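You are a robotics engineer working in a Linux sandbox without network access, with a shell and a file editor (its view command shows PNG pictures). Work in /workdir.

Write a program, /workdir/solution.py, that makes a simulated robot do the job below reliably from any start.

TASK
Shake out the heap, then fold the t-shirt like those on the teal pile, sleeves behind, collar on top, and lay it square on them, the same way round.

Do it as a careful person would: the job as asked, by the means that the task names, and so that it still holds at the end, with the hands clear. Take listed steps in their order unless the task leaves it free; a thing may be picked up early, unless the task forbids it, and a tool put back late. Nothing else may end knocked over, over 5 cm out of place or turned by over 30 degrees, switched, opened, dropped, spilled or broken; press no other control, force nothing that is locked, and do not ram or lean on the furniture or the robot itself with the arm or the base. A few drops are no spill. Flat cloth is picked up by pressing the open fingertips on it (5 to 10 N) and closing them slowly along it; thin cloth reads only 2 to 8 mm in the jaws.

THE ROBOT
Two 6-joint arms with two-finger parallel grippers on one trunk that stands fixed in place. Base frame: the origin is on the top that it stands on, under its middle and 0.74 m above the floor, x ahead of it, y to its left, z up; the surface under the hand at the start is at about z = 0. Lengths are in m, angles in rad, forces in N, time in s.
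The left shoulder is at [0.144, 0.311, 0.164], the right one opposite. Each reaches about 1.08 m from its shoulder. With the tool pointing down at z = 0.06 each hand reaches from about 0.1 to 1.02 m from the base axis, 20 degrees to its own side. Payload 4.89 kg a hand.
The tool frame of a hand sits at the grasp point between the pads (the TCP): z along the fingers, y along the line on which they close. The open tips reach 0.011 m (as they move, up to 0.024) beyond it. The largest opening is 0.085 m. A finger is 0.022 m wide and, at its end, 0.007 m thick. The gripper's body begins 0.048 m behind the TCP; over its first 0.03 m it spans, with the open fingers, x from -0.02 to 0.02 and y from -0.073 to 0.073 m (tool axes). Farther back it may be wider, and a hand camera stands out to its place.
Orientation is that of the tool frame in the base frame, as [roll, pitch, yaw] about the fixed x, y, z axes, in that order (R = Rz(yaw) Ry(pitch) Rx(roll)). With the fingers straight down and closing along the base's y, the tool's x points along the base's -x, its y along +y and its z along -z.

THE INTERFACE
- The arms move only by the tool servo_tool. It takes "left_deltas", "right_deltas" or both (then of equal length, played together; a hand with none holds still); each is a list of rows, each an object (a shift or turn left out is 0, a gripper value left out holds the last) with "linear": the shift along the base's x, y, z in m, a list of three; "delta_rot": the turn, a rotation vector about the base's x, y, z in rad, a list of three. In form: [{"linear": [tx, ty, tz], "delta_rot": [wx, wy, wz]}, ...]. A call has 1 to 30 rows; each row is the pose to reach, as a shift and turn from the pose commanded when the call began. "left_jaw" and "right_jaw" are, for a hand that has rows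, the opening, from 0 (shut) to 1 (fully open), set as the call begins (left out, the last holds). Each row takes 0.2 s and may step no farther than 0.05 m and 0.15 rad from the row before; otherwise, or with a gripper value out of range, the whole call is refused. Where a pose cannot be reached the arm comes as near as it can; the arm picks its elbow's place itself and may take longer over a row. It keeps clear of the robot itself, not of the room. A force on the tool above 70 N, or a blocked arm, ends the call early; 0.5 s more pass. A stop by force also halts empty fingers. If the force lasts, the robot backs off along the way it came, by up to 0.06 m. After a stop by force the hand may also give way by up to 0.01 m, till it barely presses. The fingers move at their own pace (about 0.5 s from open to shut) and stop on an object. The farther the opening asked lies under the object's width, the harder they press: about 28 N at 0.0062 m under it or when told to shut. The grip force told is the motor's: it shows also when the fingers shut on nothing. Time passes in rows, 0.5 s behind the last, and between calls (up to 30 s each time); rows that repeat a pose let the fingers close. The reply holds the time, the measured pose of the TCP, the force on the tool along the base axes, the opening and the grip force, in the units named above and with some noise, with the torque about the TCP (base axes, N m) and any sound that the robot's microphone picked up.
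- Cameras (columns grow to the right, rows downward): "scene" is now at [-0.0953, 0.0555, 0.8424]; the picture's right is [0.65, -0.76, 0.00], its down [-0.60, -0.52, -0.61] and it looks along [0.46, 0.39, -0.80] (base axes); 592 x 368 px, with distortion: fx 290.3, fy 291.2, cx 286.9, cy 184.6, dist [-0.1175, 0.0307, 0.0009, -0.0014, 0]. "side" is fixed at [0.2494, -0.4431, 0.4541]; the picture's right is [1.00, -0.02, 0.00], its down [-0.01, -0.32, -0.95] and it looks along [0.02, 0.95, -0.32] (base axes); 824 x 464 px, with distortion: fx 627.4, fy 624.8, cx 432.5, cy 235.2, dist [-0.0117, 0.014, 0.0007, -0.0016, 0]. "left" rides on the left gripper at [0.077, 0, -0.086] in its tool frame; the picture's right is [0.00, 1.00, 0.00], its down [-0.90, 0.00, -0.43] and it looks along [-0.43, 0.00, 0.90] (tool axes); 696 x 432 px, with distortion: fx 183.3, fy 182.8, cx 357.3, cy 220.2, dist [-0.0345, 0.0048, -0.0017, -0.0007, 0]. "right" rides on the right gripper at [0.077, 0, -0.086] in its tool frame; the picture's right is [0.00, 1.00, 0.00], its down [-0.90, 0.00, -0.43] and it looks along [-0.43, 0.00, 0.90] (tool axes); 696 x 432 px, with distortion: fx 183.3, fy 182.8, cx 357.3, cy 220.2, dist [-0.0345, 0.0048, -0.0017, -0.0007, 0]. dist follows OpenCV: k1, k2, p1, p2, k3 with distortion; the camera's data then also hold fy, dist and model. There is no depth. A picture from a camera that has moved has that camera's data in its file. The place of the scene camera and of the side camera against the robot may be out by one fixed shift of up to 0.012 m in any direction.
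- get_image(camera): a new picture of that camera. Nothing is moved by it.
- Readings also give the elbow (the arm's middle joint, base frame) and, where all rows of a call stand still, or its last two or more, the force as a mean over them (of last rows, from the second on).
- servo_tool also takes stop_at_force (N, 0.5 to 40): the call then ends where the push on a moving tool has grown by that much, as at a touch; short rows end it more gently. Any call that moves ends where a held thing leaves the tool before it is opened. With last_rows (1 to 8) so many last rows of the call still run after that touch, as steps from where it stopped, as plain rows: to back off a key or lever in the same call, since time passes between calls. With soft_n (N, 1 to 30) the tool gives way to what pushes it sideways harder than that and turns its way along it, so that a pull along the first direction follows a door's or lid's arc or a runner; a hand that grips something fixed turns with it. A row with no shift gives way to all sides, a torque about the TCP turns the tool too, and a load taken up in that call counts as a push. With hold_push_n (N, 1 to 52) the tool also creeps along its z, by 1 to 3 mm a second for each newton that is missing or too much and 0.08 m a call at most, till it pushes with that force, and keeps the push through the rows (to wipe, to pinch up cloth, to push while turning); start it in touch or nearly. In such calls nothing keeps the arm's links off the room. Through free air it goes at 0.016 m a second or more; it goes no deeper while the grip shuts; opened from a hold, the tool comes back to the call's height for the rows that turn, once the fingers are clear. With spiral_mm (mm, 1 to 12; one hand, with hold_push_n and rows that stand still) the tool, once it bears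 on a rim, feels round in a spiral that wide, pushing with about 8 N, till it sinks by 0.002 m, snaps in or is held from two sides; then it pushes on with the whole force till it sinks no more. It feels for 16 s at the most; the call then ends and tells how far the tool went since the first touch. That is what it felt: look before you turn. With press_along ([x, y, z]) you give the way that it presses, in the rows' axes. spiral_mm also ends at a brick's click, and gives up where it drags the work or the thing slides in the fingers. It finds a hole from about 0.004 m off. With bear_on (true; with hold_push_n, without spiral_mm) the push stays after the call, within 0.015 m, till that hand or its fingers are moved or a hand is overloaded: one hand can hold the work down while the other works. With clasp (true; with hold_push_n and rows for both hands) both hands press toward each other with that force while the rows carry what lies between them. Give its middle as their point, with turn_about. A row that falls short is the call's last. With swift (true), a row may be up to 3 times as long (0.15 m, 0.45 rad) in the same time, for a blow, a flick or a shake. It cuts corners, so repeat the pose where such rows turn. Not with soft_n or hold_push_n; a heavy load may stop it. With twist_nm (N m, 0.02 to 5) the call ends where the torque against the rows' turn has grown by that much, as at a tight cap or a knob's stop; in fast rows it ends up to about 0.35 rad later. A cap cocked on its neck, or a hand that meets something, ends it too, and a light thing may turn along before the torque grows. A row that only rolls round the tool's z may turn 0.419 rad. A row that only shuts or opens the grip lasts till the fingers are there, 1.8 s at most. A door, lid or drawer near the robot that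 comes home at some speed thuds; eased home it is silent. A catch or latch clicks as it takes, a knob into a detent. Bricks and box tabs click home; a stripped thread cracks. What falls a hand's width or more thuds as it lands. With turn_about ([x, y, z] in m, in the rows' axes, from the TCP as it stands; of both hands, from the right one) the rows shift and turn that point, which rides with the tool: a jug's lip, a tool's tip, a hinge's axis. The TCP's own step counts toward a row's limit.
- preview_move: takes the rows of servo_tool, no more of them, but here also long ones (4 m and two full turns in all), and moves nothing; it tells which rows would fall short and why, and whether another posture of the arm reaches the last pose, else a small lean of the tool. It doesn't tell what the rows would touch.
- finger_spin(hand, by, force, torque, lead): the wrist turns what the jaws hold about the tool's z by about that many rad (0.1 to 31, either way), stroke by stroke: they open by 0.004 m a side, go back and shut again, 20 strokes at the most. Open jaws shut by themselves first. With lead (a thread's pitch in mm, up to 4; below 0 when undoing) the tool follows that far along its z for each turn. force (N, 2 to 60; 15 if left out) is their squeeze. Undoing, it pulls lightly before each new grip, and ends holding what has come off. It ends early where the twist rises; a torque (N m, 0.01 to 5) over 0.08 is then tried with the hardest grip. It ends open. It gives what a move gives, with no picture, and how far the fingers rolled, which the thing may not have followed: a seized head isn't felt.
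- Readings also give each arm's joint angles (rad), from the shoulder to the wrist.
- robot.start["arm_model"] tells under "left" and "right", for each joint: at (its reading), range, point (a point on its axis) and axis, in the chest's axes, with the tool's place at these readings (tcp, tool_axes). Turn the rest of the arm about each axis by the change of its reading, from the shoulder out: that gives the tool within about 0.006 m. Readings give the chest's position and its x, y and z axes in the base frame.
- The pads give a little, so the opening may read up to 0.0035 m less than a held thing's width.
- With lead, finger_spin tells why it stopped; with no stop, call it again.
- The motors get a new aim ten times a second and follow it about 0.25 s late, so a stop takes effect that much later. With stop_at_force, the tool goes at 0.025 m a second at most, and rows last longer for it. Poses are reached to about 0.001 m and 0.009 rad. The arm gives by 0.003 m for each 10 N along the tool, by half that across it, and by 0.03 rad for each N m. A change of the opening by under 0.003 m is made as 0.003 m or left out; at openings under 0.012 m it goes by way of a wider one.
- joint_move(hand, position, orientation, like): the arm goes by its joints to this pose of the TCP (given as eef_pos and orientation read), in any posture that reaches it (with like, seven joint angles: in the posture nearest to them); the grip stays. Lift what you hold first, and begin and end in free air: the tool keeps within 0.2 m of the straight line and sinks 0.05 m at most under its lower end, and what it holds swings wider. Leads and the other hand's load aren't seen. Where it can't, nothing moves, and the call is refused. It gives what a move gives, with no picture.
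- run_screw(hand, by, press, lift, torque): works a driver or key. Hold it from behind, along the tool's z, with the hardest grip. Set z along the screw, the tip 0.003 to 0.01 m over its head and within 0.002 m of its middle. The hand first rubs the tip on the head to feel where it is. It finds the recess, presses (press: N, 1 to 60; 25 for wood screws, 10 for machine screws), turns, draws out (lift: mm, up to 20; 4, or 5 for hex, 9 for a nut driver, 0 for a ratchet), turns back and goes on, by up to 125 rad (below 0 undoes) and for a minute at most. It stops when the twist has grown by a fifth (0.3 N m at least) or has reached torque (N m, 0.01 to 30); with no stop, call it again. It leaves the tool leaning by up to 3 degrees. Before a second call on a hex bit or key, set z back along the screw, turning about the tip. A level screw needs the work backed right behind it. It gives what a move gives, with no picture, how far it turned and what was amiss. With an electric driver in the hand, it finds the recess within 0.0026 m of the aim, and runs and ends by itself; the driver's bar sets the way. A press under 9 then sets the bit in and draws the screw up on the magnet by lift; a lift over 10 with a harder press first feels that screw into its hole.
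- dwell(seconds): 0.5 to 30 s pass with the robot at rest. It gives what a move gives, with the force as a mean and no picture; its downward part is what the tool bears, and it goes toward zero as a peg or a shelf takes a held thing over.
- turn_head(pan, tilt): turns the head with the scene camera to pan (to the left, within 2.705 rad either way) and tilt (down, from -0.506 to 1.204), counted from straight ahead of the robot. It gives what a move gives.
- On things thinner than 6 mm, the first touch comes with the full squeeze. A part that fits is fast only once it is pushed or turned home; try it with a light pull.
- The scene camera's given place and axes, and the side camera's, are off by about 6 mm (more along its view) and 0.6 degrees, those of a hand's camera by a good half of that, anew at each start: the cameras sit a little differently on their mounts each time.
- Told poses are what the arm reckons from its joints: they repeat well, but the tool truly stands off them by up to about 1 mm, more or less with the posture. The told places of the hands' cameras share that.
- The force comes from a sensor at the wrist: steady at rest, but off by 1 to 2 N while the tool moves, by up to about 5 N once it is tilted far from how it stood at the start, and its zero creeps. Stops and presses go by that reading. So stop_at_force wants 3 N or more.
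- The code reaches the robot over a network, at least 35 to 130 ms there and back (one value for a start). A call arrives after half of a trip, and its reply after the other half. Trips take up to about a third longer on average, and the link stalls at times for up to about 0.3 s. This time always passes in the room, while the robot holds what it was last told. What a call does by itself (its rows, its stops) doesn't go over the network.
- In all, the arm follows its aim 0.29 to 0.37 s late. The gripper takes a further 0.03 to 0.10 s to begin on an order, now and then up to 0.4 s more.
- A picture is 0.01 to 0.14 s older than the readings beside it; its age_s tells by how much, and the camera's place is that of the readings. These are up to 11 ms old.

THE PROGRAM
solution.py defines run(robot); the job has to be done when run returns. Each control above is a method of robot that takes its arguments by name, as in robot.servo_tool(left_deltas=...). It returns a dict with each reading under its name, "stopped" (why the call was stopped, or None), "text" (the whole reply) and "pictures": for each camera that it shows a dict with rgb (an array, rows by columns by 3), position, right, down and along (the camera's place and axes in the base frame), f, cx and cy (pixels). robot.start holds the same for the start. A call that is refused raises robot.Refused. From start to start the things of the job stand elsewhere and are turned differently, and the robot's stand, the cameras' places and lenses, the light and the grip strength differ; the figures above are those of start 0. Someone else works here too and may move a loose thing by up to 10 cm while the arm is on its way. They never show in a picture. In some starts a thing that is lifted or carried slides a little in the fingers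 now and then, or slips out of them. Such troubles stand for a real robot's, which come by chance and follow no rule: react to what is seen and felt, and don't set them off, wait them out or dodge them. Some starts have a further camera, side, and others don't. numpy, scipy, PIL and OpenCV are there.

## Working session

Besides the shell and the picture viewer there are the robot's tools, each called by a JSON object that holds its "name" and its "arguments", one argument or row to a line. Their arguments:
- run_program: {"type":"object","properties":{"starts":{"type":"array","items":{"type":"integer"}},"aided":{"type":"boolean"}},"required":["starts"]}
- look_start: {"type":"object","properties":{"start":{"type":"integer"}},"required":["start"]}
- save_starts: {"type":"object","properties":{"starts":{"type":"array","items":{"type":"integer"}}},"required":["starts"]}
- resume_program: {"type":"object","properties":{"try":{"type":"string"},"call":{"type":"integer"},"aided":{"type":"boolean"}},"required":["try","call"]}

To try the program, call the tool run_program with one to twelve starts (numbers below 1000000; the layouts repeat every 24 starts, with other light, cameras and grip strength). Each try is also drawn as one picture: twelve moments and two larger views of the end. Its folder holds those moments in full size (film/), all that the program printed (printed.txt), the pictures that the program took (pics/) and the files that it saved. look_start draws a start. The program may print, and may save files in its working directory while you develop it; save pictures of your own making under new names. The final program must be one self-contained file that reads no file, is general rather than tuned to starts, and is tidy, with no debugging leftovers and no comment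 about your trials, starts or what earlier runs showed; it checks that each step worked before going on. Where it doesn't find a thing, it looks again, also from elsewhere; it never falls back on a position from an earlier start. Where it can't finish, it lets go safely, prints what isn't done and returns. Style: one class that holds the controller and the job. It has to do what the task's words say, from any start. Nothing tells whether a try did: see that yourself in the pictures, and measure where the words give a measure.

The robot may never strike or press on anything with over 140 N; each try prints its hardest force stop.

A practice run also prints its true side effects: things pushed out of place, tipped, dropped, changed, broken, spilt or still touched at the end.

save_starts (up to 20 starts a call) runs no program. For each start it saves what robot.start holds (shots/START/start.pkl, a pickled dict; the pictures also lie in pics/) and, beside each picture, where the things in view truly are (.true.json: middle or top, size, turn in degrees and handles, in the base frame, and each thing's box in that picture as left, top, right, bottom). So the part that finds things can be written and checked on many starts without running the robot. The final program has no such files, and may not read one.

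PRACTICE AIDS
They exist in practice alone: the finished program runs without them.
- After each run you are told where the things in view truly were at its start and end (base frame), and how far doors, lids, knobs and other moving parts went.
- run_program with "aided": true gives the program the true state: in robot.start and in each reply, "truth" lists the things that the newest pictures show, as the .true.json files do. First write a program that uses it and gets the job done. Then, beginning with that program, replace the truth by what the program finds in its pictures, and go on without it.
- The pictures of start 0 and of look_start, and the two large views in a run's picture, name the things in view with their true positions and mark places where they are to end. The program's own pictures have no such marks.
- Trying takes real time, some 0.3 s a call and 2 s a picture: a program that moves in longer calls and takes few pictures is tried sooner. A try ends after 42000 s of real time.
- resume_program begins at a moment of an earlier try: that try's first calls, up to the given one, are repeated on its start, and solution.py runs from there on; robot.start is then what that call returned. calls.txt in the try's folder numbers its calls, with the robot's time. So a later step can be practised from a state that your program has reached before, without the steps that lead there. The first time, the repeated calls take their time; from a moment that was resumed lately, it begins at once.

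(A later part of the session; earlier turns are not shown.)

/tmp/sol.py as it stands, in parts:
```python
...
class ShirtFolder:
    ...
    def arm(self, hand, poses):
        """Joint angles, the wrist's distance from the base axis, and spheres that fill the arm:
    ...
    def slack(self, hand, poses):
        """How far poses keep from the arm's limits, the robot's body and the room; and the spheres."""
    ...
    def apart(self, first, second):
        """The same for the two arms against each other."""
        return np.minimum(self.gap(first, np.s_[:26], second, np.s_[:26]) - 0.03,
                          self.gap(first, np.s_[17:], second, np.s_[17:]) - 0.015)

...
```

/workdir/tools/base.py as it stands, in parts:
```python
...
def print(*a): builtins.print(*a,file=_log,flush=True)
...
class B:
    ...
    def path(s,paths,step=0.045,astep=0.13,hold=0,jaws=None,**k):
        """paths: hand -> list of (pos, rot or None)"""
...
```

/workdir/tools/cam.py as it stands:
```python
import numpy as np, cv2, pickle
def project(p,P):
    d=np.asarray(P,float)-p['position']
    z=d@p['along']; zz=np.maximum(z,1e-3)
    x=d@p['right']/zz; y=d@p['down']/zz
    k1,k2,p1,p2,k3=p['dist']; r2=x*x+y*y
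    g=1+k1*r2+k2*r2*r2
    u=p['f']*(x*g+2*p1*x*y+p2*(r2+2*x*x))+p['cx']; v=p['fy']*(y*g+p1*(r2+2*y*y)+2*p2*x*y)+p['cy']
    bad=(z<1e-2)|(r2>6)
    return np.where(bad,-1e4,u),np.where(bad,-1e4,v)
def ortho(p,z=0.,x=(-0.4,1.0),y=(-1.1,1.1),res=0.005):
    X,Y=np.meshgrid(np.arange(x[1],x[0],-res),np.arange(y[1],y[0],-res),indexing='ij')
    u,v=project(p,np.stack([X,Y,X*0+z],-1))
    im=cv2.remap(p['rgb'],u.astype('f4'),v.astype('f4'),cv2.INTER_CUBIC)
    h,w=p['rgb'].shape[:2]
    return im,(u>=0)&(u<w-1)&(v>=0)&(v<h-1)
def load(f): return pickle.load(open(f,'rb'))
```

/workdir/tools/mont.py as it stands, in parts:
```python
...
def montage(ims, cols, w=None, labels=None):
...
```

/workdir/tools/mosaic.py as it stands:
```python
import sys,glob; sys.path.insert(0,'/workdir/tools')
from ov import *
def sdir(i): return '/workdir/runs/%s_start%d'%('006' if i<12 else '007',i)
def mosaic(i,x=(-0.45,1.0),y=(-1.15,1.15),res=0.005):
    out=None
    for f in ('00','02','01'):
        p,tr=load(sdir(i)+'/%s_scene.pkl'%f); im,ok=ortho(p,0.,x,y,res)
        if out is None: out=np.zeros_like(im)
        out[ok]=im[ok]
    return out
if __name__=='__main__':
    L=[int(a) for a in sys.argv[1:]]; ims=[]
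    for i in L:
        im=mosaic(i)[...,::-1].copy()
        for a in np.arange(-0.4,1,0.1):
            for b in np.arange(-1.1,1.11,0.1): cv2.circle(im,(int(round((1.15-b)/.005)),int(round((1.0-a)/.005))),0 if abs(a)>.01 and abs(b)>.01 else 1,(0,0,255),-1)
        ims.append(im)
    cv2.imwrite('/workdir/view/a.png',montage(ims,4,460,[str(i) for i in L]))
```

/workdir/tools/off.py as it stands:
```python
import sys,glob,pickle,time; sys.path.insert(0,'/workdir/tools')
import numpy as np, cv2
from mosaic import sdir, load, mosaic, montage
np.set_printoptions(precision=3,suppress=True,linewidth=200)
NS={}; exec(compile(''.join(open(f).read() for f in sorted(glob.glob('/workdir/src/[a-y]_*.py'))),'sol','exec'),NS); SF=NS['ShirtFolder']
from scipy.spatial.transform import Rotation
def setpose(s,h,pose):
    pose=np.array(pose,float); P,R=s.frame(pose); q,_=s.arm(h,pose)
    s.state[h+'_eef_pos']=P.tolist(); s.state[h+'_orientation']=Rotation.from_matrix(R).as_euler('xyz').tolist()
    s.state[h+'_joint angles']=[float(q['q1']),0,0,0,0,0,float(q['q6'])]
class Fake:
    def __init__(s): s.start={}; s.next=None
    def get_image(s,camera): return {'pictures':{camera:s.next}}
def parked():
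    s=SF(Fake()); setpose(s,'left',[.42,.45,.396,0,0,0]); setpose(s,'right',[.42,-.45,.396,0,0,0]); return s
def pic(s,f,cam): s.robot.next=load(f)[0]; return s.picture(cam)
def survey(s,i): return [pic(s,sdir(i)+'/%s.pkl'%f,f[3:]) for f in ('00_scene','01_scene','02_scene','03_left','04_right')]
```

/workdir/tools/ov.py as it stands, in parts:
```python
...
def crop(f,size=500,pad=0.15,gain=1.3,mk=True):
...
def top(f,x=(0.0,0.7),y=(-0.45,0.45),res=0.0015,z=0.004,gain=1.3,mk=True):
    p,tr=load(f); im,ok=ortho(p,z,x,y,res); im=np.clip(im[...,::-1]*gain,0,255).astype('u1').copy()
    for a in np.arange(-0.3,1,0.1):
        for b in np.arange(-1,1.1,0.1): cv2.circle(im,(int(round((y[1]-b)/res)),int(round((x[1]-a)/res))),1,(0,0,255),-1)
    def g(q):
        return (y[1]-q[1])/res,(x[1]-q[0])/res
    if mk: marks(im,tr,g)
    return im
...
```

View /workdir/view/a.png

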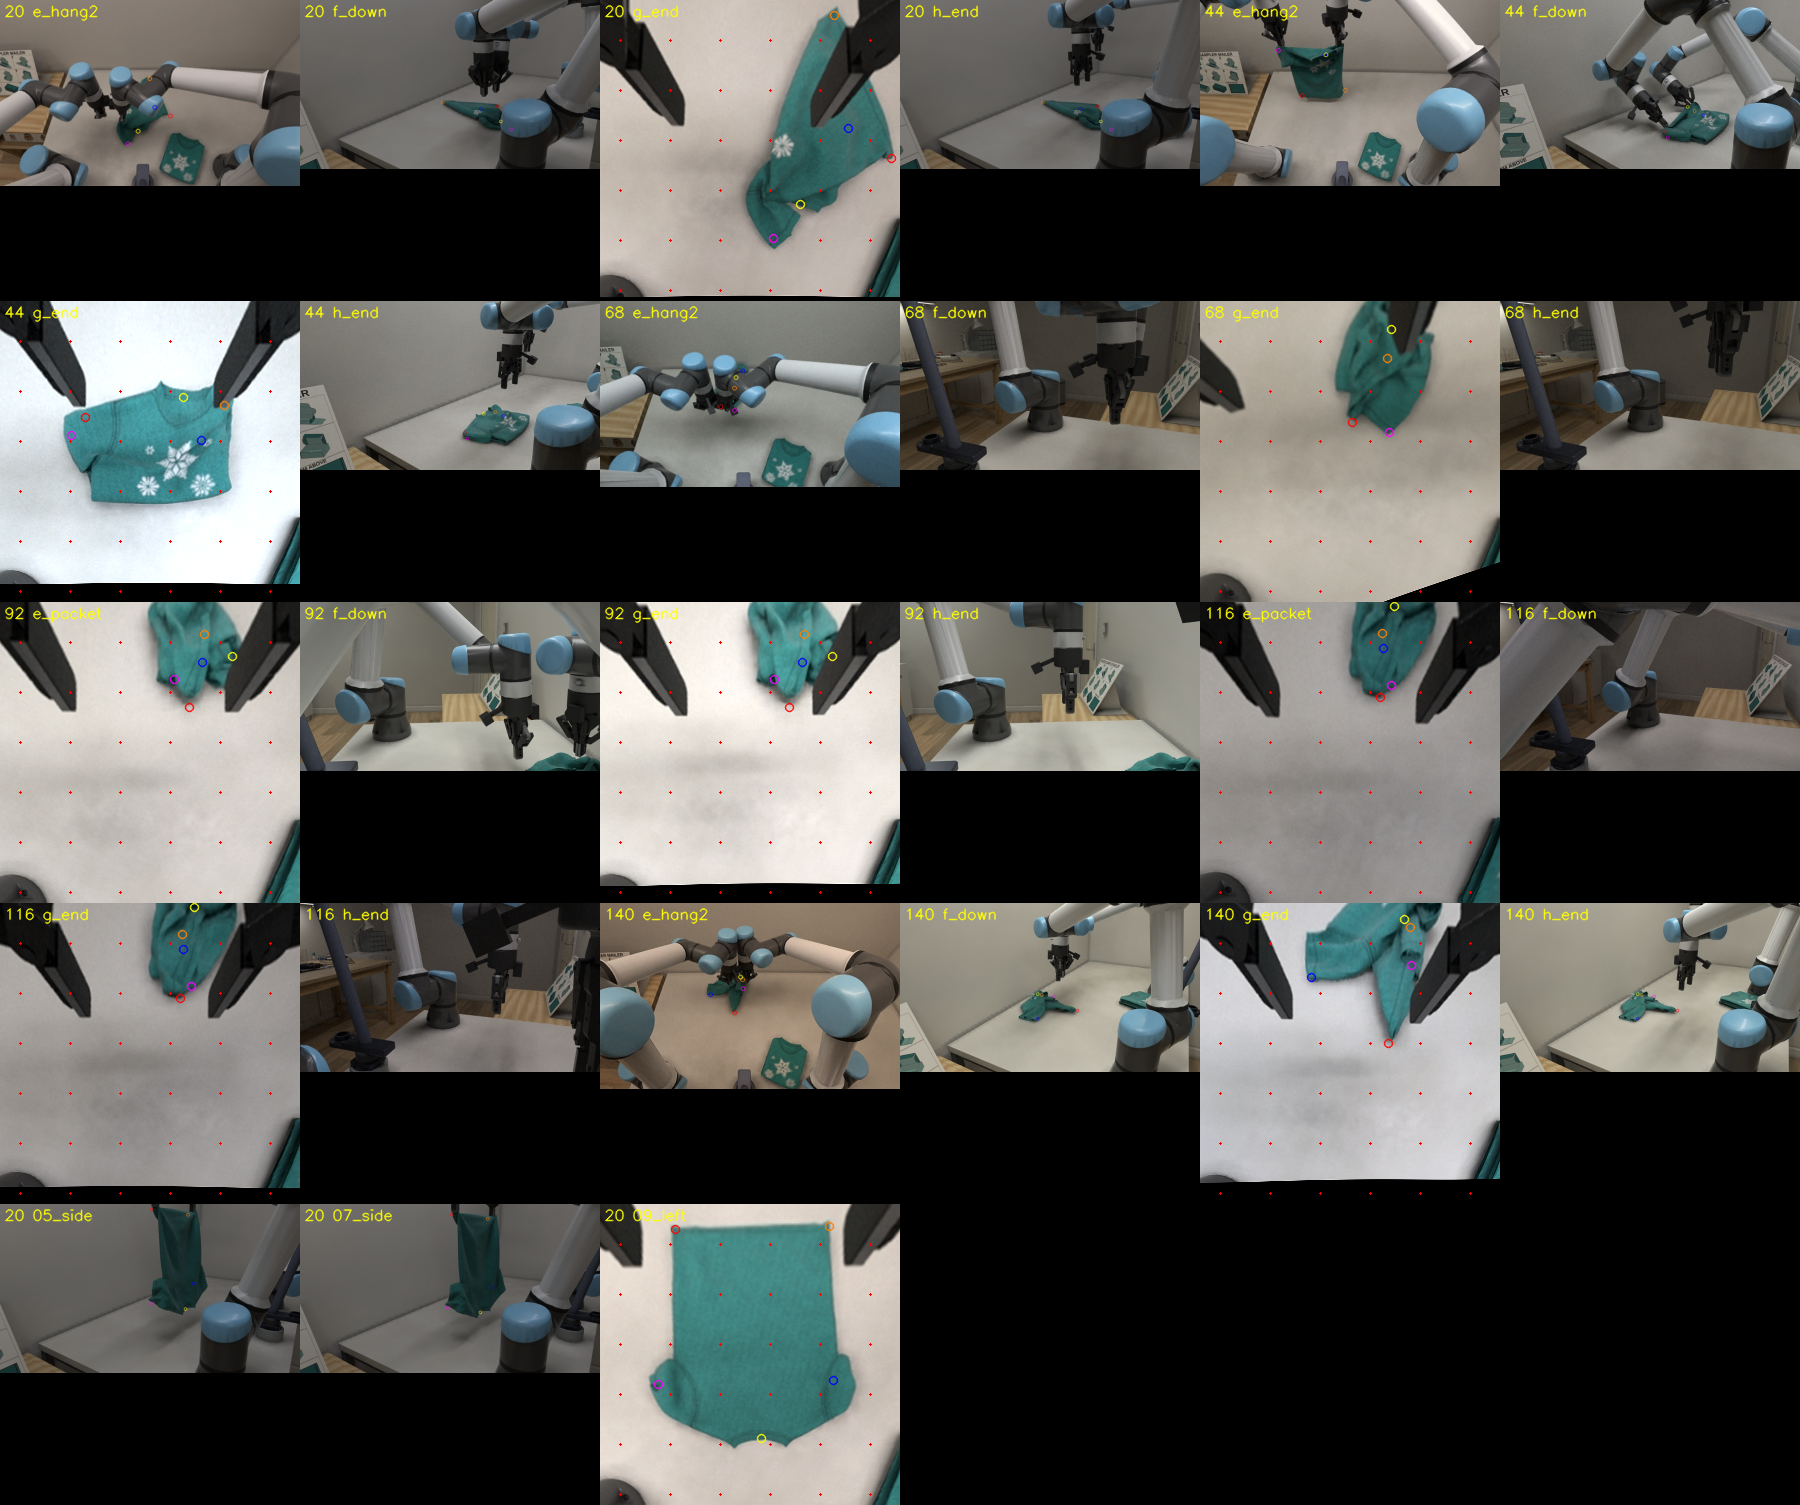

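```bash
cd /workdir
python3 - <<'E'
import sys,glob,os; sys.path.insert(0,'/workdir/tools')
from ov import *
ims=[];lab=[]
for n in (68,20,44):
    d='/workdir/runs/018_start%d/'%n
    for k in ('c_side0','d_strip','e_hang','f_down','g_end'):
        p,t=load(d+k+'.pkl')[:2]
        t=[x for x in (t if isinstance(t,list) else [t]) if x and 'neck' in x]
        if t: print(n,k,t[0]['own_corners'],t[0]['neck'],{a:b for a,b in t[0].items() if a not in('own_corners','neck','box','name')})
    for k in ('e_hang','f_down','h_end'): ims.append(crop(d+k+'.pkl',500)); lab.append('%d %s'%(n,k))
    ims.append(top(d+'g_end.pkl',x=(0.2,0.55),y=(-0.03,0.32),res=0.35/500)); lab.append('end')
cv2.imwrite('/workdir/view/a.png',montage(ims,4,480,lab))
E
tail -12 runs/018_start68/log.txt | cut -c1-250; grep -h -B1 PINCH runs/021*/log.txt | grep servo | wc -l;  for f in runs/021*/log.txt; do grep -B2 '^PINCH' $f | awk '/servo_tool/{p=t; t=$4} /^PINCH/{printf "%.1f %s %s; ", t-p,$3,$4}'; echo; done
```

```text
68 c_side0 [[0.617, 0.294, 0.025], [0.614, -0.001, 0.018], [0.297, -0.078, 0.001], [0.272, 0.353, 0.018]] [0.2, 0.143, 0.003] {'centre': [0.398, 0.144, 0.004], 'corners': [[0.272, 0.353, 0.018], [0.294, -0.084, 0.005], [0.616, -0.007, 0.008], [0.616, 0.296, 0.01]], 'top_z': 0.029, 'lies_open': 0.95}
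68 d_strip [[0.627, 0.179, 0.021], [0.61, 0.08, 0.027], [0.309, 0.151, 0.029], [0.285, 0.115, 0.008]] [0.208, 0.146, 0.002] {'centre': [0.405, 0.142, 0.01], 'corners': [[0.216, 0.223, 0.012], [0.227, 0.066, 0.014], [0.632, 0.063, 0.003], [0.636, 0.216, 0.005]], 'top_z': 0.04, 'lies_open': 0.5}
68 e_hang [[0.492, 0.185, 0.062], [0.49, 0.091, 0.068], [0.492, 0.126, 0.358], [0.456, 0.103, 0.379]] [0.403, 0.154, 0.438] {'centre': [0.452, 0.148, 0.281], 'corners': [[0.399, 0.075, 0.442], [0.5, 0.083, 0.076], [0.496, 0.228, 0.06], [0.406, 0.214, 0.432]], 'top_z': 0.463, 'lies_open': 0.11}
68 f_down [[0.484, 0.212, 0.01], [0.455, 0.034, 0.017], [0.398, 0.102, 0.008], [0.396, 0.177, 0.008]] [0.415, 0.154, 0.037] {'centre': [0.366, 0.151, 0.013], 'corners': [[0.269, 0.058, 0.019], [0.451, 0.026, 0.013], [0.472, 0.251, 0.02], [0.281, 0.245, 0.021]], 'top_z': 0.054, 'lies_open': 0.28}
68 g_end [[0.484, 0.212, 0.002], [0.456, 0.029, 0.015], [0.4, 0.1, 0.011], [0.396, 0.176, 0.008]] [0.482, 0.148, 0.002] {'centre': [0.369, 0.149, 0.014], 'corners': [[0.268, 0.058, 0.019], [0.452, 0.022, 0.01], [0.474, 0.253, 0.015], [0.28, 0.243, 0.022]], 'top_z': 0.047, 'lies_open': 0.31}
20 c_side0 [[0.604, 0.298, 0.016], [0.59, -0.01, 0.012], [0.317, -0.089, 0.007], [0.304, 0.303, 0.027]] [0.239, 0.143, 0.003] {'centre': [0.433, 0.138, 0.005], 'corners': [[0.317, -0.089, 0.007], [0.609, -0.021, 0.01], [0.616, 0.299, 0.011], [0.305, 0.34, 0.011]], 'top_z': 0.031, 'lies_open': 0.86}
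20 d_strip [[0.622, 0.139, 0.019], [0.617, 0.109, 0.026], [0.335, 0.144, 0.035], [0.323, 0.107, 0.016]] [0.247, 0.15, 0.002] {'centre': [0.441, 0.143, 0.009], 'corners': [[0.24, 0.204, 0.002], [0.26, 0.064, 0.004], [0.637, 0.059, 0.005], [0.629, 0.217, 0.014]], 'top_z': 0.041, 'lies_open': 0.46}
20 e_hang [[0.455, 0.137, 0.064], [0.468, 0.11, 0.056], [0.468, 0.161, 0.38], [0.435, 0.101, 0.401]] [0.407, 0.144, 0.438] {'centre': [0.43, 0.14, 0.277], 'corners': [[0.414, 0.236, 0.432], [0.414, 0.056, 0.438], [0.448, 0.06, 0.088], [0.472, 0.196, 0.053]], 'top_z': 0.457, 'lies_open': 0.09}
20 f_down [[0.465, 0.143, 0.022], [0.463, 0.105, 0.014], [0.403, 0.139, 0.012], [0.384, 0.147, 0.021]] [0.415, 0.144, 0.032] {'centre': [0.36, 0.139, 0.016], 'corners': [[0.282, 0.226, 0.011], [0.268, 0.05, 0.019], [0.463, 0.066, 0.008], [0.472, 0.201, 0.009]], 'top_z': 0.048, 'lies_open': 0.25}
20 g_end [[0.472, 0.143, 0.019], [0.472, 0.103, 0.006], [0.409, 0.139, 0.014], [0.389, 0.146, 0.023]] [0.438, 0.145, 0.043] {'centre': [0.366, 0.139, 0.017], 'corners': [[0.287, 0.225, 0.011], [0.274, 0.048, 0.017], [0.478, 0.07, 0.007], [0.483, 0.196, 0.014]], 'top_z': 0.057, 'lies_open': 0.25}
44 c_side0 [[0.588, 0.283, 0.009], [0.583, 0.005, 0.019], [0.315, -0.068, 0.001], [0.357, 0.389, 0.008]] [0.243, 0.17, 0.002] {'centre': [0.436, 0.155, 0.004], 'corners': [[0.32, -0.08, 0.006], [0.603, -0.013, 0.009], [0.629, 0.293, 0.01], [0.346, 0.39, 0.003]], 'top_z': 0.032, 'lies_open': 0.88}
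44 d_strip [[0.584, 0.159, 0.024], [0.603, 0.115, 0.022], [0.354, 0.15, 0.025], [0.337, 0.109, 0.02]] [0.254, 0.176, 0.002] {'centre': [0.444, 0.15, 0.009], 'corners': [[0.263, 0.079, 0.008], [0.631, 0.067, 0.006], [0.641, 0.21, 0.006], [0.274, 0.255, 0.016]], 'top_z': 0.049, 'lies_open': 0.48}
44 e_hang [[0.459, 0.158, 0.245], [0.489, 0.123, 0.222], [0.385, 0.134, 0.382], [0.401, 0.08, 0.365]] [0.41, 0.121, 0.267] {'centre': [0.42, 0.143, 0.36], 'corners': [[0.372, 0.05, 0.316], [0.486, 0.096, 0.237], [0.48, 0.228, 0.244], [0.416, 0.241, 0.429]], 'top_z': 0.462, 'lies_open': 0.12}
44 f_down [[0.279, 0.156, 0.008], [0.328, 0.072, 0.002], [0.37, 0.129, 0.033], [0.353, 0.079, 0.022]] [0.265, 0.126, 0.022] {'centre': [0.359, 0.144, 0.016], 'corners': [[0.251, 0.242, 0.013], [0.297, 0.036, 0.011], [0.429, 0.052, 0.01], [0.427, 0.232, 0.002]], 'top_z': 0.054, 'lies_open': 0.25}
44 g_end [[0.278, 0.155, 0.009], [0.333, 0.071, 0.002], [0.389, 0.127, 0.031], [0.368, 0.077, 0.022]] [0.277, 0.12, 0.02] {'centre': [0.371, 0.142, 0.014], 'corners': [[0.257, 0.248, 0.007], [0.315, 0.031, 0.014], [0.463, 0.056, 0.02], [0.46, 0.23, 0.015]], 'top_z': 0.052, 'lies_open': 0.28}
servo_tool t 132.8 real 108.3 stop  L [0.4194, 0.2126, 0.461] [-0.3, -1.6, -1.2] 0.004 R [0.42, 0.0767, 0.4616] [0.0, 1.5, -0.4] 0.0025 []
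pic e_hang real 2.9
     {'centre': [0.452, 0.148, 0.281], 'corners': [[0.399, 0.075, 0.442], [0.5, 0.083, 0.076], [0.496, 0.228, 0.06], [0.406, 0.214, 0.432]], 'top_z': 0.463, 'own_corners': [[0.492, 0.185, 0.062], [0.49, 0.091, 0.068], [0.492, 0.126, 0.358], [0.456, 0
servo_tool t 137.9 real 159.6 stop  L [0.4409, 0.2122, 0.0339] [-1.7, 0.9, 6.0] 0.004 R [0.4404, 0.0771, 0.0325] [0.5, 0.9, 2.6] 0.0025 []
pic f_down real 4.1
     {'centre': [0.366, 0.151, 0.013], 'corners': [[0.269, 0.058, 0.019], [0.451, 0.026, 0.013], [0.472, 0.251, 0.02], [0.281, 0.245, 0.021]], 'top_z': 0.054, 'own_corners': [[0.484, 0.212, 0.01], [0.455, 0.034, 0.017], [0.398, 0.102, 0.008], [0.396,
servo_tool t 140.5 real 97.1 stop  L [0.44, 0.2121, 0.1536] [0.0, 2.3, 1.7] 0.026 R [0.4396, 0.0775, 0.1528] [0.6, -0.7, 1.7] 0.0251 []
servo_tool t 143.2 real 14.7 stop  L [0.3604, 0.1206, 0.1998] [0.5, 0.2, -0.1] 0.0849 R [0.4496, -0.3003, 0.3] [-0.3, -0.2, 0.1] 0.0251 []
pic g_end real 0.9
     {'centre': [0.369, 0.149, 0.014], 'corners': [[0.268, 0.058, 0.019], [0.452, 0.022, 0.01], [0.474, 0.253, 0.015], [0.28, 0.243, 0.022]], 'top_z': 0.047, 'own_corners': [[0.484, 0.212, 0.002], [0.456, 0.029, 0.015], [0.4, 0.1, 0.011], [0.396, 0.1
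pic h_end real 1.0
     {'centre': [0.369, 0.149, 0.014], 'corners': [[0.268, 0.058, 0.019], [0.452, 0.022, 0.01], [0.474, 0.253, 0.015], [0.28, 0.243, 0.022]], 'top_z': 0.047, 'own_corners': [[0.484, 0.212, 0.002], [0.456, 0.029, 0.015], [0.4, 0.1, 0.011], [0.396, 0.1
24
6.1 [0.0068, 0.0043]; 
6.1 [0.0063, 0.0041]; 
6.1 [0.0087, 0.0031]; 
6.1 [0.0053, 0.0046]; 1.7 [0.0011, 0.0019]; 
6.1 [0.0057, 0.0036]; 
6.0 [0.0043, 0.0043]; 
6.2 [0.0055, 0.0053]; 6.1 [0.0024, 0.0017]; 6.2 [0.0043, 0.0043]; 
6.2 [0.006, 0.0056]; 1.8 [0.0019, 0.0016]; 6.2 [0.0048, 0.0072]; 6.2 [0.0067, 0.006]; 
6.1 [0.0061, 0.0044]; 6.1 [0.0072, 0.0036]; 6.2 [0.0072, 0.0072]; 2.2 [0.0029, 0.004]; 6.2 [0.0044, 0.0044]; 6.1 [0.0051, 0.0036]; 
6.1 [0.0044, 0.0068]; 
6.0 [0.0039, 0.0021]; 6.0 [0.0045, 0.0036]; 
6.1 [0.0048, 0.006]; 
```

View /workdir/view/a.png

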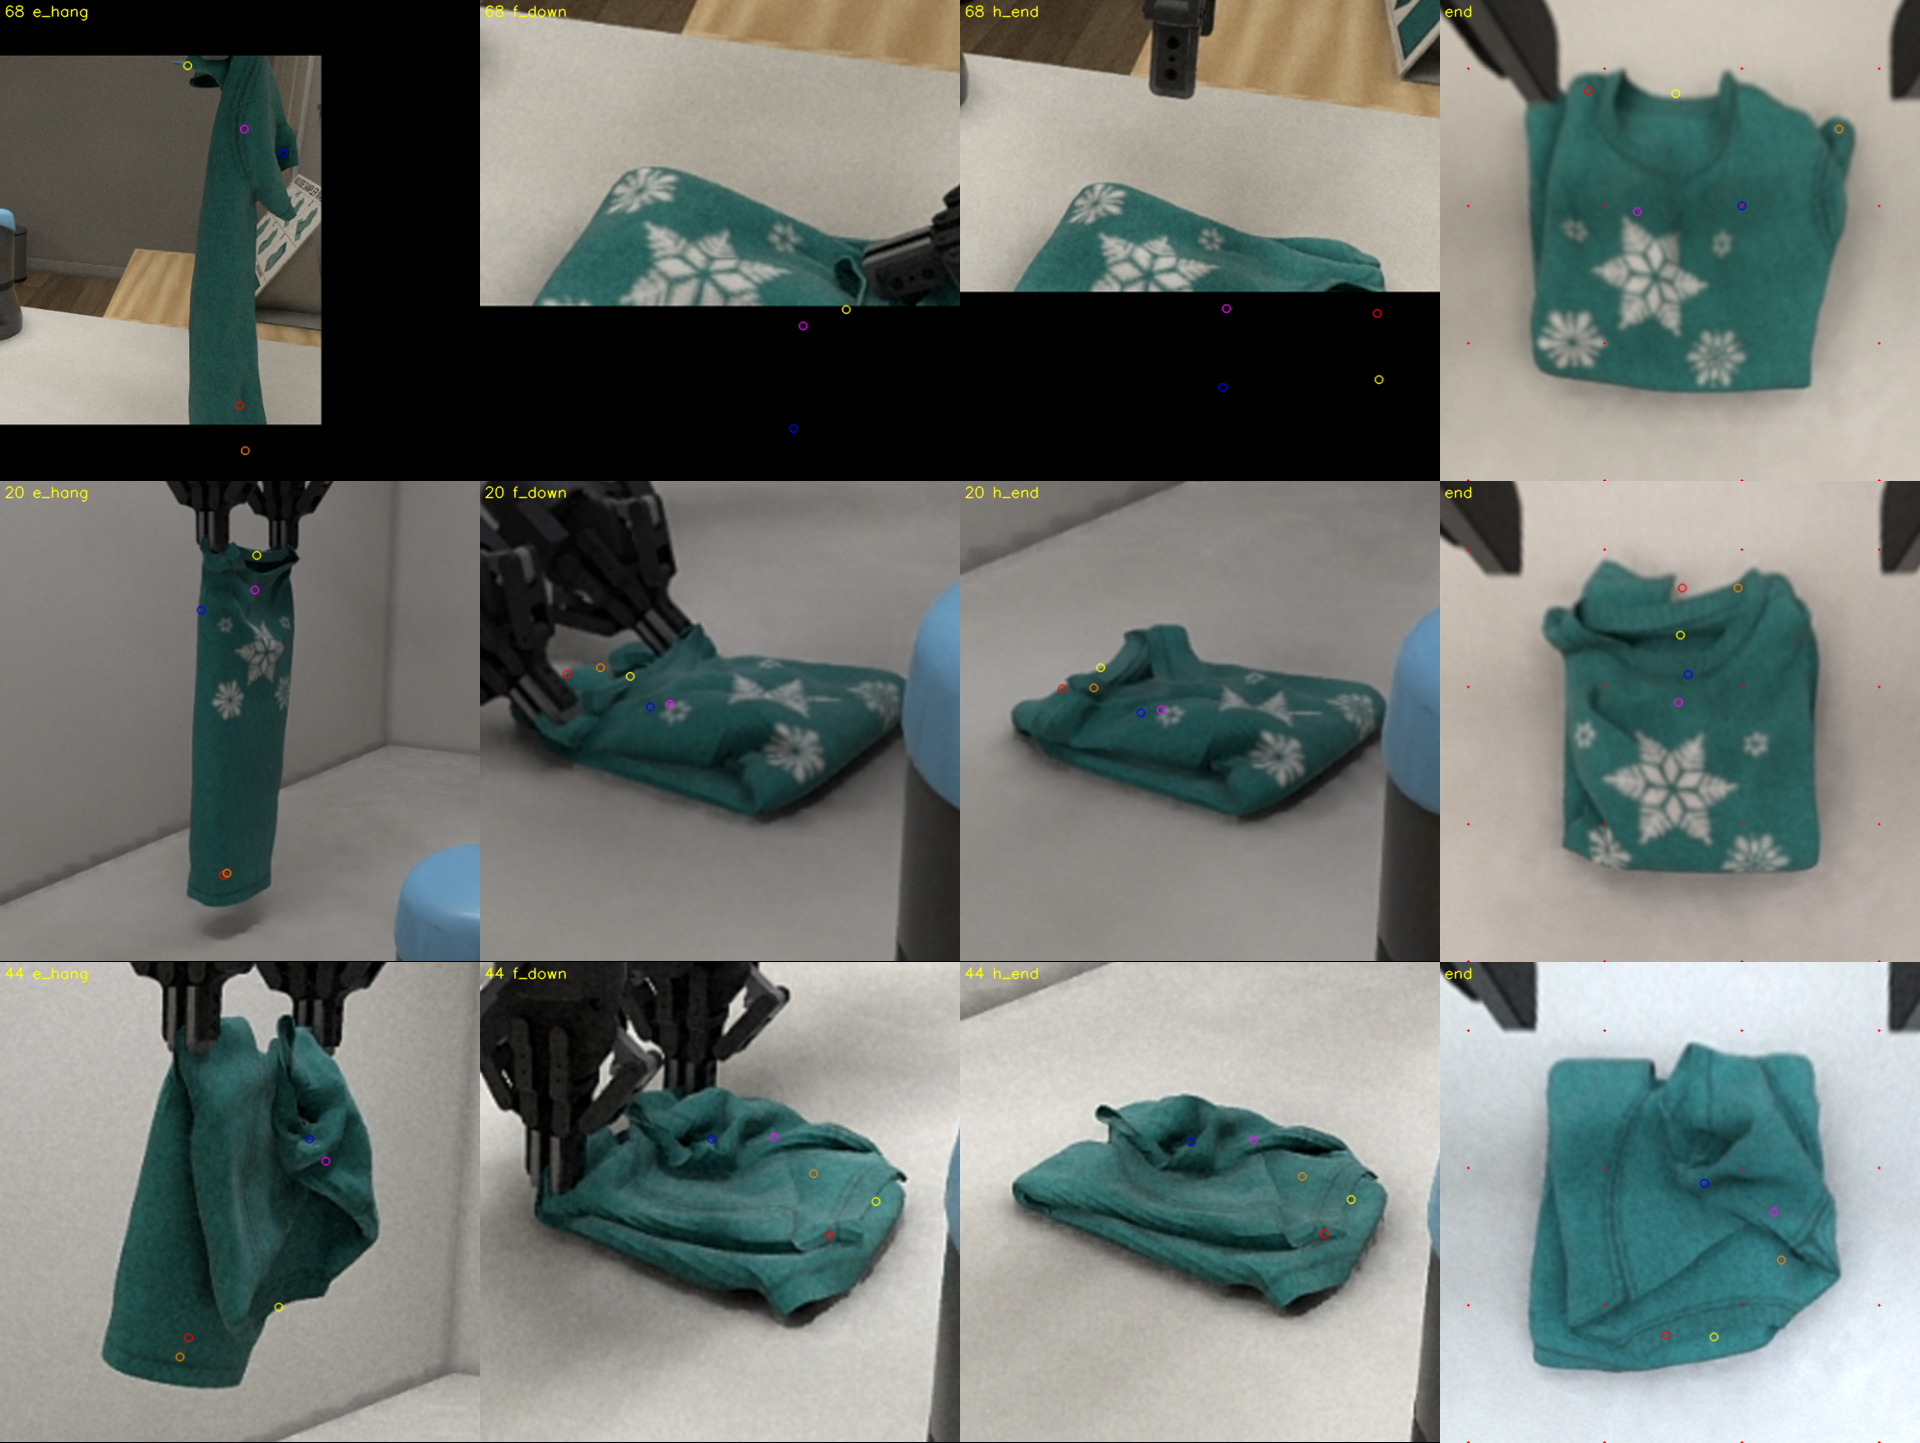

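```bash
cd /workdir; for i in 3 11 5; do echo == $i; sed -n '/STEP lay_out/,$p' runs/021_start$i/log.txt | cut -c1-270; done; for i in 17 2; do echo == $i; tail -8 runs/021_start$i/log.txt | cut -c1-250; done; grep -h 'DONE survey' runs/021_start3/log.txt
```

```text
== 3
STEP lay_out 52.3 ((array([ 0.38, -0.28]), np.float64(-3.141592653589793)), (array([ 0.34, -0.12]), np.float64(2.7488935718910623)))
    servo_tool 6 t 54.4 real 2 L [ 0.228 -0.046  0.149 -2.21  -0.    -0.006] [0.2, -0.6, 0.0] 0.03 R [ 0.455 -0.28   0.349 -0.002 -0.005  0.011] [-0.5, -0.1, -0.2] 0.0849 
PLAN lay_out cost 4.4 apart 0.077
PLAN   left slack 0.019 [0.302 0.042 0.008 1.698 0.    0.   ] [ 0.234  0.147  0.014 -1.963  0.256  0.136] spin -210 leans 0.00 0.29
PLAN   right slack 0.013 [ 0.357 -0.386  0.009 -1.444  0.016 -0.124] [ 0.076 -0.234  0.014  1.178 -0.115  0.403] spin 150 leans 0.12 0.42
    servo_tool 15 t 58.4 real 3 L [0.302 0.042 0.093 1.693 0.005 0.004] [0.2, -0.2, 0.1] 0.06 R [ 0.357 -0.387  0.094 -1.449  0.006 -0.125] [0.0, -0.5, 0.2] 0.06 
    servo_tool 3 t 59.6 real 11 L [ 0.302  0.042  0.008  1.704 -0.003 -0.002] [-0.1, -0.3, 1.0] 0.06 R [ 0.356 -0.387  0.009 -1.438  0.017 -0.125] [0.3, -0.1, 0.7] 0.06 
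    servo_tool 1 t 60.7 real 23 L [ 0.302  0.042  0.007  1.704 -0.003 -0.002] [-0.1, 0.0, 0.8] 0.0432 R [ 0.356 -0.387  0.008 -1.438  0.017 -0.125] [-0.3, -0.2, 0.8] 0.0429 
    servo_tool 1 t 62.5 real 43 L [ 0.303  0.042  0.001  1.702 -0.001 -0.002] [-1.0, 0.7, 6.7] 0.0264 R [ 0.357 -0.387  0.003 -1.439  0.018 -0.123] [-0.6, -0.1, 3.6] 0.0279 
    servo_tool 1 t 63.8 real 36 L [ 0.303  0.042  0.002  1.702 -0.    -0.001] [-0.4, -0.2, 4.5] 0.012 R [ 0.356 -0.387  0.003 -1.439  0.017 -0.119] [-0.4, 0.0, 4.2] 0.0111 
    servo_tool 3 t 69.8 real 215 L [0.303 0.042 0.002 1.702 0.001 0.002] [-1.8, 0.7, 7.3] 0.0045 R [ 0.357 -0.387  0.003 -1.441  0.019 -0.118] [-0.2, 0.6, 1.5] 0.0036 
PINCH lay_out [0.0045, 0.0036]
    servo_tool 29 t 76.3 real 234 L [ 0.67  -0.027  0.487 -0.392 -0.244  0.437] [-0.4, -1.5, -0.3] 0.0039 R [ 0.509 -0.417  0.487 -0.391  0.145 -0.143] [-0.2, 0.6, 0.3] 0.0036 
    servo_tool 26 t 82.3 real 202 L [ 0.233  0.145  0.015 -1.965  0.262  0.141] [-0.7, -3.2, 1.5] 0.0039 R [ 0.076 -0.235  0.014  1.177 -0.117  0.404] [1.9, 3.5, -0.6] 0.0036 
    servo_tool 8 t 84.7 real 58 L [ 0.25   0.184  0.124 -1.965  0.251  0.13 ] [-0.3, -0.3, 0.3] 0.03 R [ 0.061 -0.27   0.123  1.175 -0.112  0.668] [0.2, 0.8, -1.8] 0.0297 
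DONE lay_out 84.7 None 
STEP fold_sides 84.7 ((array([ 0.34, -0.12]), np.float64(2.7488935718910623)),)
    servo_tool 6 t 86.7 real 13 L [ 0.253 -0.112  0.386 -2.998 -0.17   0.295] [0.3, 0.2, 0.0] 0.0849 R [ 0.061 -0.27   0.124  1.176 -0.114  0.674] [0.1, 0.6, -1.9] 0.0297 
FLAT (array([ 0.243, -0.007]), np.float64(2.354657960129624), np.float64(0.35304712845440867), np.float64(0.263715619903097))
PLAN fold_sides cost 177.4 apart -0.053
PLAN   right slack 0.021 [ 0.059 -0.152  0.011  1.484  0.022  0.249] [0.249 0.046 0.025 0.084 0.498 0.042] spin -80 leans 0.25 0.50
PLAN   left slack 0.004 [ 0.058 -0.151  0.021 -3.929  0.583 -0.301] [ 0.262  0.039  0.02  -0.787 -0.862  0.27 ] spin 180 leans 0.66 0.90
    servo_tool 3 t 88.4 real 1 L [ 0.254 -0.112  0.386 -2.999 -0.178  0.299] [-0.1, 0.2, 0.1] 0.0507 R [ 0.061 -0.27   0.123  1.176 -0.114  0.674] [0.1, 1.0, -1.8] 0.0516 
== 11
STEP lay_out 51.0 ((array([0.38, 0.06]), np.float64(0.6544984694978693)), (array([0.38, 0.1 ]), np.float64(0.39269908169872014)))
    servo_tool 6 t 53.2 real 2 L [ 0.319  0.016  0.35  -2.498  0.001 -0.004] [0.1, 0.3, 0.5] 0.0851 R [ 0.642 -0.033  0.149  1.731 -0.207  0.005] [-0.4, -0.6, 0.4] 0.0296 
PLAN lay_out cost 4.9 apart 0.006
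PLAN   left slack 0.073 [ 0.427 -0.012  0.008 -1.355  0.     0.   ] [0.51  0.308 0.014 1.178 0.    0.   ] spin 145 leans 0.00 0.00
PLAN   right slack 0.030 [ 0.188  0.141  0.015 -0.569 -0.003 -0.236] [ 0.619  0.045  0.014  1.963 -0.141  0.141] spin 145 leans 0.24 0.20
    servo_tool 9 t 56.6 real 2 L [ 0.427 -0.012  0.093 -1.355  0.006 -0.001] [0.2, -0.3, 1.0] 0.0593 R [ 0.188  0.141  0.101 -0.57  -0.008 -0.231] [-0.6, -1.3, -0.8] 0.0597 
    servo_tool 3 t 57.9 real 7 L [ 0.427 -0.012  0.008 -1.358 -0.006  0.002] [0.0, -0.2, -0.1] 0.0593 R [ 0.188  0.142  0.014 -0.569  0.003 -0.236] [-0.3, -0.1, -0.5] 0.0597 
    servo_tool 1 t 59.0 real 22 L [ 0.427 -0.012  0.007 -1.358 -0.006  0.002] [-0.5, 0.6, -0.4] 0.0426 R [ 0.188  0.141  0.014 -0.569  0.003 -0.236] [0.2, -0.7, 0.0] 0.0426 
    servo_tool 1 t 61.0 real 52 L [ 0.428 -0.013  0.002 -1.349 -0.003  0.005] [-1.3, 0.7, 8.6] 0.0251 R [ 0.188  0.142  0.006 -0.571  0.003 -0.235] [-1.4, -1.9, 7.5] 0.0285 
    servo_tool 1 t 66.7 real 147 L [ 0.428 -0.013  0.003 -1.348 -0.001 -0.003] [-1.8, 1.7, 7.8] 0.0125 R [ 0.188  0.142  0.005 -0.571  0.001 -0.234] [-1.2, -1.7, 6.7] 0.0148 
    servo_tool 3 t 68.4 real 55 L [ 0.428 -0.013  0.003 -1.357 -0.004 -0.001] [-0.7, 0.1, 7.8] 0.0011 R [ 0.188  0.142  0.004 -0.571 -0.002 -0.234] [0.4, -1.7, 6.1] 0.0019 
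PINCH lay_out [0.0011, 0.0019]
    servo_tool 22 t 73.7 real 127 L [ 0.447  0.16   0.488 -0.59  -0.004 -0.002] [-0.4, -0.2, -0.4] 0.0004 R [ 0.173  0.105  0.487  0.191  0.007 -0.244] [0.1, 0.1, -1.0] 0.0019 
    servo_tool 21 t 74.9 real 31 L [ 0.404  0.175  0.49  -0.297  0.     0.001] [-0.1, 0.2, 0.4] 0.0 R [ 0.158  0.044  0.491  0.493 -0.003 -0.102] [0.5, -0.2, -0.6] 0.0019 stopped in row 4 (left hand): the held thing left the tool; the commanded pose is now the measured 
    servo_tool 3 t 76.6 real 35 L [ 0.404  0.175  0.49  -0.297  0.002  0.001] [0.0, 0.1, 0.3] 0.0513 R [ 0.158  0.044  0.491  0.492 -0.002 -0.099] [-0.2, -1.1, -1.0] 0.0513 
== 5
STEP lay_out 49.3 ((array([ 0.5 , -0.26]), np.float64(-2.617993877991495)), (array([ 0.5 , -0.26]), np.float64(-2.879793265790644)))
    servo_tool 6 t 51.4 real 2 L [ 0.252 -0.133  0.149 -1.559  0.008 -0.005] [-0.4, -0.7, -0.3] 0.03 R [ 0.555 -0.226  0.343  0.     0.177 -0.297] [-1.1, -0.5, -0.2] 0.0848 
PLAN lay_out cost 148.4 apart -0.054
PLAN   left slack -0.050 [ 0.453 -0.172  0.008 -1.561  0.     0.   ] [ 0.344 -0.449  0.014  1.047 -0.141  0.141] spin 149 leans 0.00 0.20
PLAN   right slack 0.005 [ 0.656 -0.371  0.008 -0.775  0.     0.   ] [ 0.27  -0.174  0.014  1.833 -0.672  0.672] spin 149 leans 0.00 0.95
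    servo_tool 3 t 53.1 real 1 L [ 0.252 -0.133  0.149 -1.559  0.008 -0.005] [-0.4, -0.7, -0.4] 0.0512 R [ 0.555 -0.226  0.343 -0.002  0.176 -0.303] [-1.1, -0.6, 1.0] 0.0508 
== 17
    servo_tool 12 t 110.2 real 86 L [ 0.575  0.075  0.017 -1.524  0.036 -0.802] [-2.2, 1.1, -1.7] 0.0043 R [ 0.295 -0.034  0.021  1.618  0.025 -0.501] [1.0, 0.0, 0.5] 0.0043 
    servo_tool 8 t 112.9 real 52 L [ 0.577  0.035  0.13  -1.528  0.035 -0.798] [-0.3, 2.0, -2.4] 0.0295 R [ 0.297 -0.074  0.135  1.618  0.024 -0.497] [-0.6, -1.3, -0.3] 0.0293 
    servo_tool 6 t 115.0 real 7 L [ 0.457 -0.113  0.345 -0.998 -0.174 -0.299] [0.3, 1.2, -1.6] 0.0852 R [ 0.2    0.     0.17   1.615 -0.004  0.003] [-0.1, -0.1, 0.1] 0.0293 
PLAN fold_sides cost 0.1 apart 0.061
PLAN   left slack 0.029 [ 0.256 -0.155  0.008 -1.525  0.     0.   ] [ 0.251 -0.054  0.025 -1.525 -0.023  0.499] spin 0 leans 0.00 0.50
PLAN   right slack 0.049 [ 0.582 -0.115  0.011  1.616  0.011 -0.25 ] [ 0.58  -0.061  0.02   1.616 -0.036  0.799] spin 0 leans 0.25 0.80
    servo_tool 7 t 117.0 real 1 L [ 0.457 -0.142  0.281 -1.294 -0.143 -0.152] [0.5, 1.2, -1.0] 0.0593 R [ 0.311 -0.046  0.115  1.702 -0.007  0.011] [-0.3, 0.0, 0.0] 0.0593 
    servo_tool 3 t 118.5 real 1 L [ 0.457 -0.142  0.281 -1.294 -0.143 -0.15 ] [0.0, 1.6, -0.9] 0.0511 R [ 0.311 -0.046  0.115  1.702 -0.01   0.011] [-0.3, 0.2, -0.1] 0.0511 
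== 2
    servo_tool 3 t 159.4 real 36 L [ 0.14   0.042  0.003 -2.542 -0.11  -0.071] [-0.4, -1.1, 8.4] 0.0043 R [ 0.182 -0.009  0.062  2.068  0.471 -0.456] [0.3, -0.7, -0.1] 0.06 
    servo_tool 2 t 160.6 real 31 L [ 0.14   0.042  0.003 -2.542 -0.11  -0.071] [-0.1, -1.1, 8.6] 0.0043 R [ 0.181 -0.01   0.02   2.069  0.476 -0.454] [0.1, -0.7, 0.6] 0.06 
    servo_tool 1 t 161.8 real 30 L [ 0.14   0.042  0.003 -2.542 -0.11  -0.071] [-0.2, -1.2, 8.5] 0.0043 R [ 0.181 -0.01   0.019  2.069  0.475 -0.454] [-0.5, -0.5, 0.1] 0.0432 
    servo_tool 1 t 163.0 real 28 L [ 0.14   0.042  0.003 -2.542 -0.11  -0.071] [0.0, -1.2, 8.7] 0.0043 R [ 0.181 -0.01   0.019  2.069  0.474 -0.453] [-0.1, -0.7, 0.1] 0.0281 
    servo_tool 1 t 164.2 real 27 L [ 0.14   0.042  0.003 -2.542 -0.11  -0.071] [-0.2, -0.9, 8.5] 0.0043 R [ 0.181 -0.01   0.018  2.07   0.475 -0.454] [-0.4, -1.0, 0.3] 0.0139 
    servo_tool 3 t 165.8 real 37 L [ 0.14   0.042  0.003 -2.542 -0.11  -0.071] [-0.1, -1.2, 8.6] 0.0043 R [ 0.181 -0.01   0.018  2.069  0.474 -0.453] [-0.5, -1.2, 0.0] 0.0 
    servo_tool 3 t 167.2 real 31 L [ 0.14   0.042  0.003 -2.542 -0.11  -0.071] [-0.4, -1.1, 8.6] 0.0043 R [ 0.185 -0.006  0.06   2.069  0.477 -0.453] [0.3, -0.3, -0.6] 0.0595 
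    servo_tool 3 t 169.7 real 55 L [ 0.139  0.044  0.002 -2.543 -0.11  -0.071] [-2.8, 4.8, -1.0] 0.0504 R [ 0.186 -0.007  0.061  2.073  0.477 -0.45 ] [2.5, -5.3, 1.8] 0.052 
DONE survey 12.6 [ 0.275 -0.303] {'centre': array([0.383, 0.191]), 'heading': np.float64(3.017237678069088), 'size': array([0.221, 0.183]), 'top': np.float64(0.042)}
```

View /workdir/runs/021_start3/film.png

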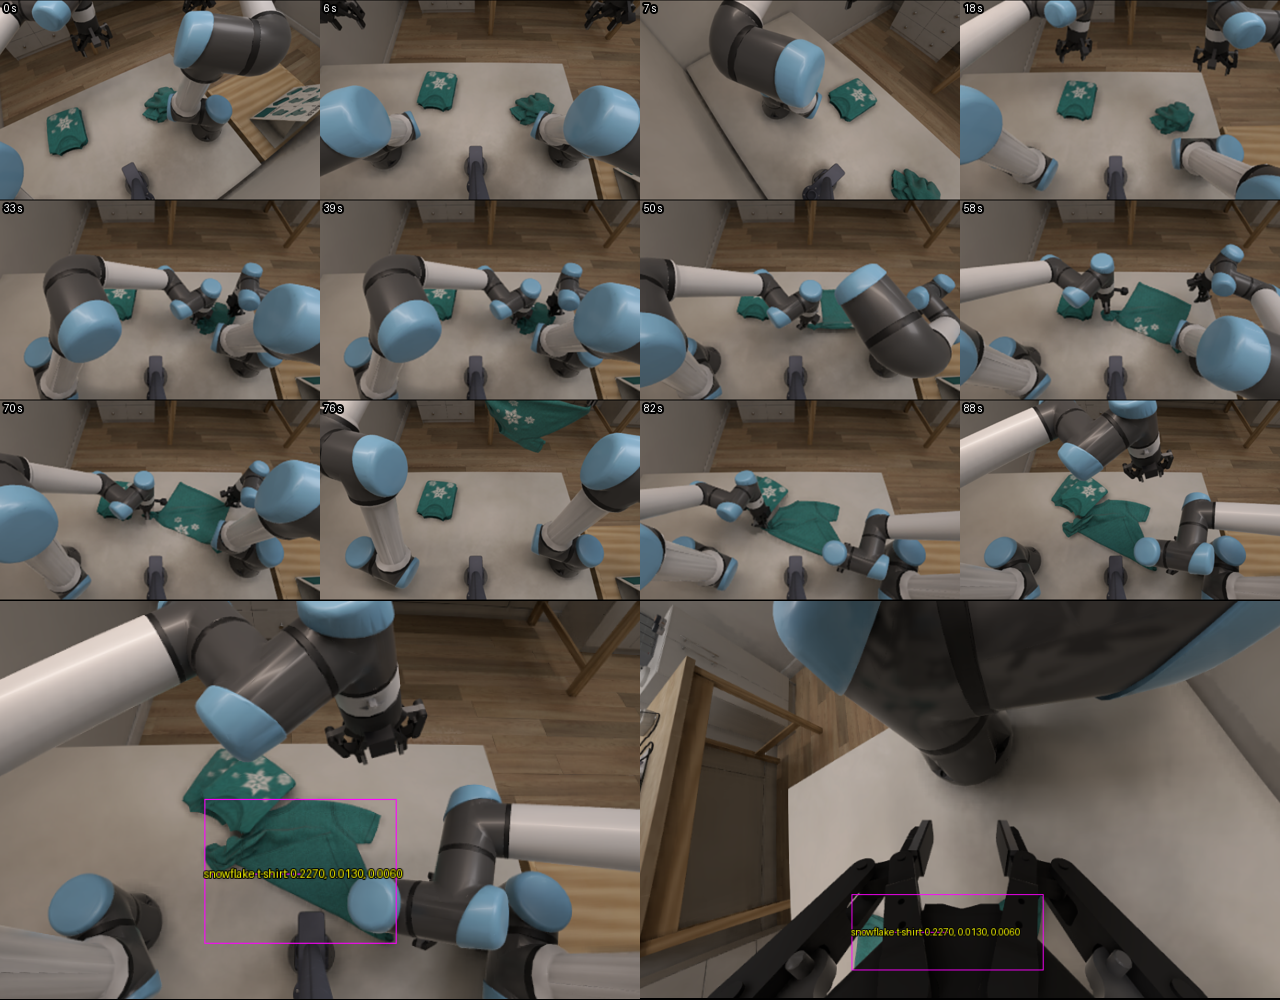

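```bash
cd /workdir
tail -4 runs/021_start17/calls.txt | cut -c1-2500; cat > /tmp/t.py <<'E'
from off import *
s=parked()
a=np.array([[0.457,-0.113,0.345,-0.998,-0.174,-0.299],[0.457,-0.142,0.281,-1.294,-0.143,-0.152],[0.256,-0.155,0.093,-1.525,0,0]])
b=np.array([[0.2,0,0.17,1.615,0,0],[0.311,-0.046,0.115,1.702,-0.007,0.011],[0.582,-0.115,0.096,1.616,0.011,-0.25]])
A,B=s.arm('left',a)[1],s.arm('right',b)[1]; print(s.apart(A,B), s.slack('left',a)[0], s.slack('right',b)[0])
d=np.linalg.norm(A[1][:,None]-B[1][None],axis=-1)-s.RADII[:,None]-s.RADII; print(np.unravel_index(d.argmin(),d.shape),d.min())
E
tools/py /tmp/t.py
```

```text
59 115.0 s servo_tool
60 115.2 s get_image
61 117.0 s servo_tool
62 118.5 s servo_tool
[ 0.047 -0.004  0.061] [0.072 0.109 0.13 ] [0.13  0.126 0.105]
(np.int64(21), np.int64(13)) 0.026107975454711427
```

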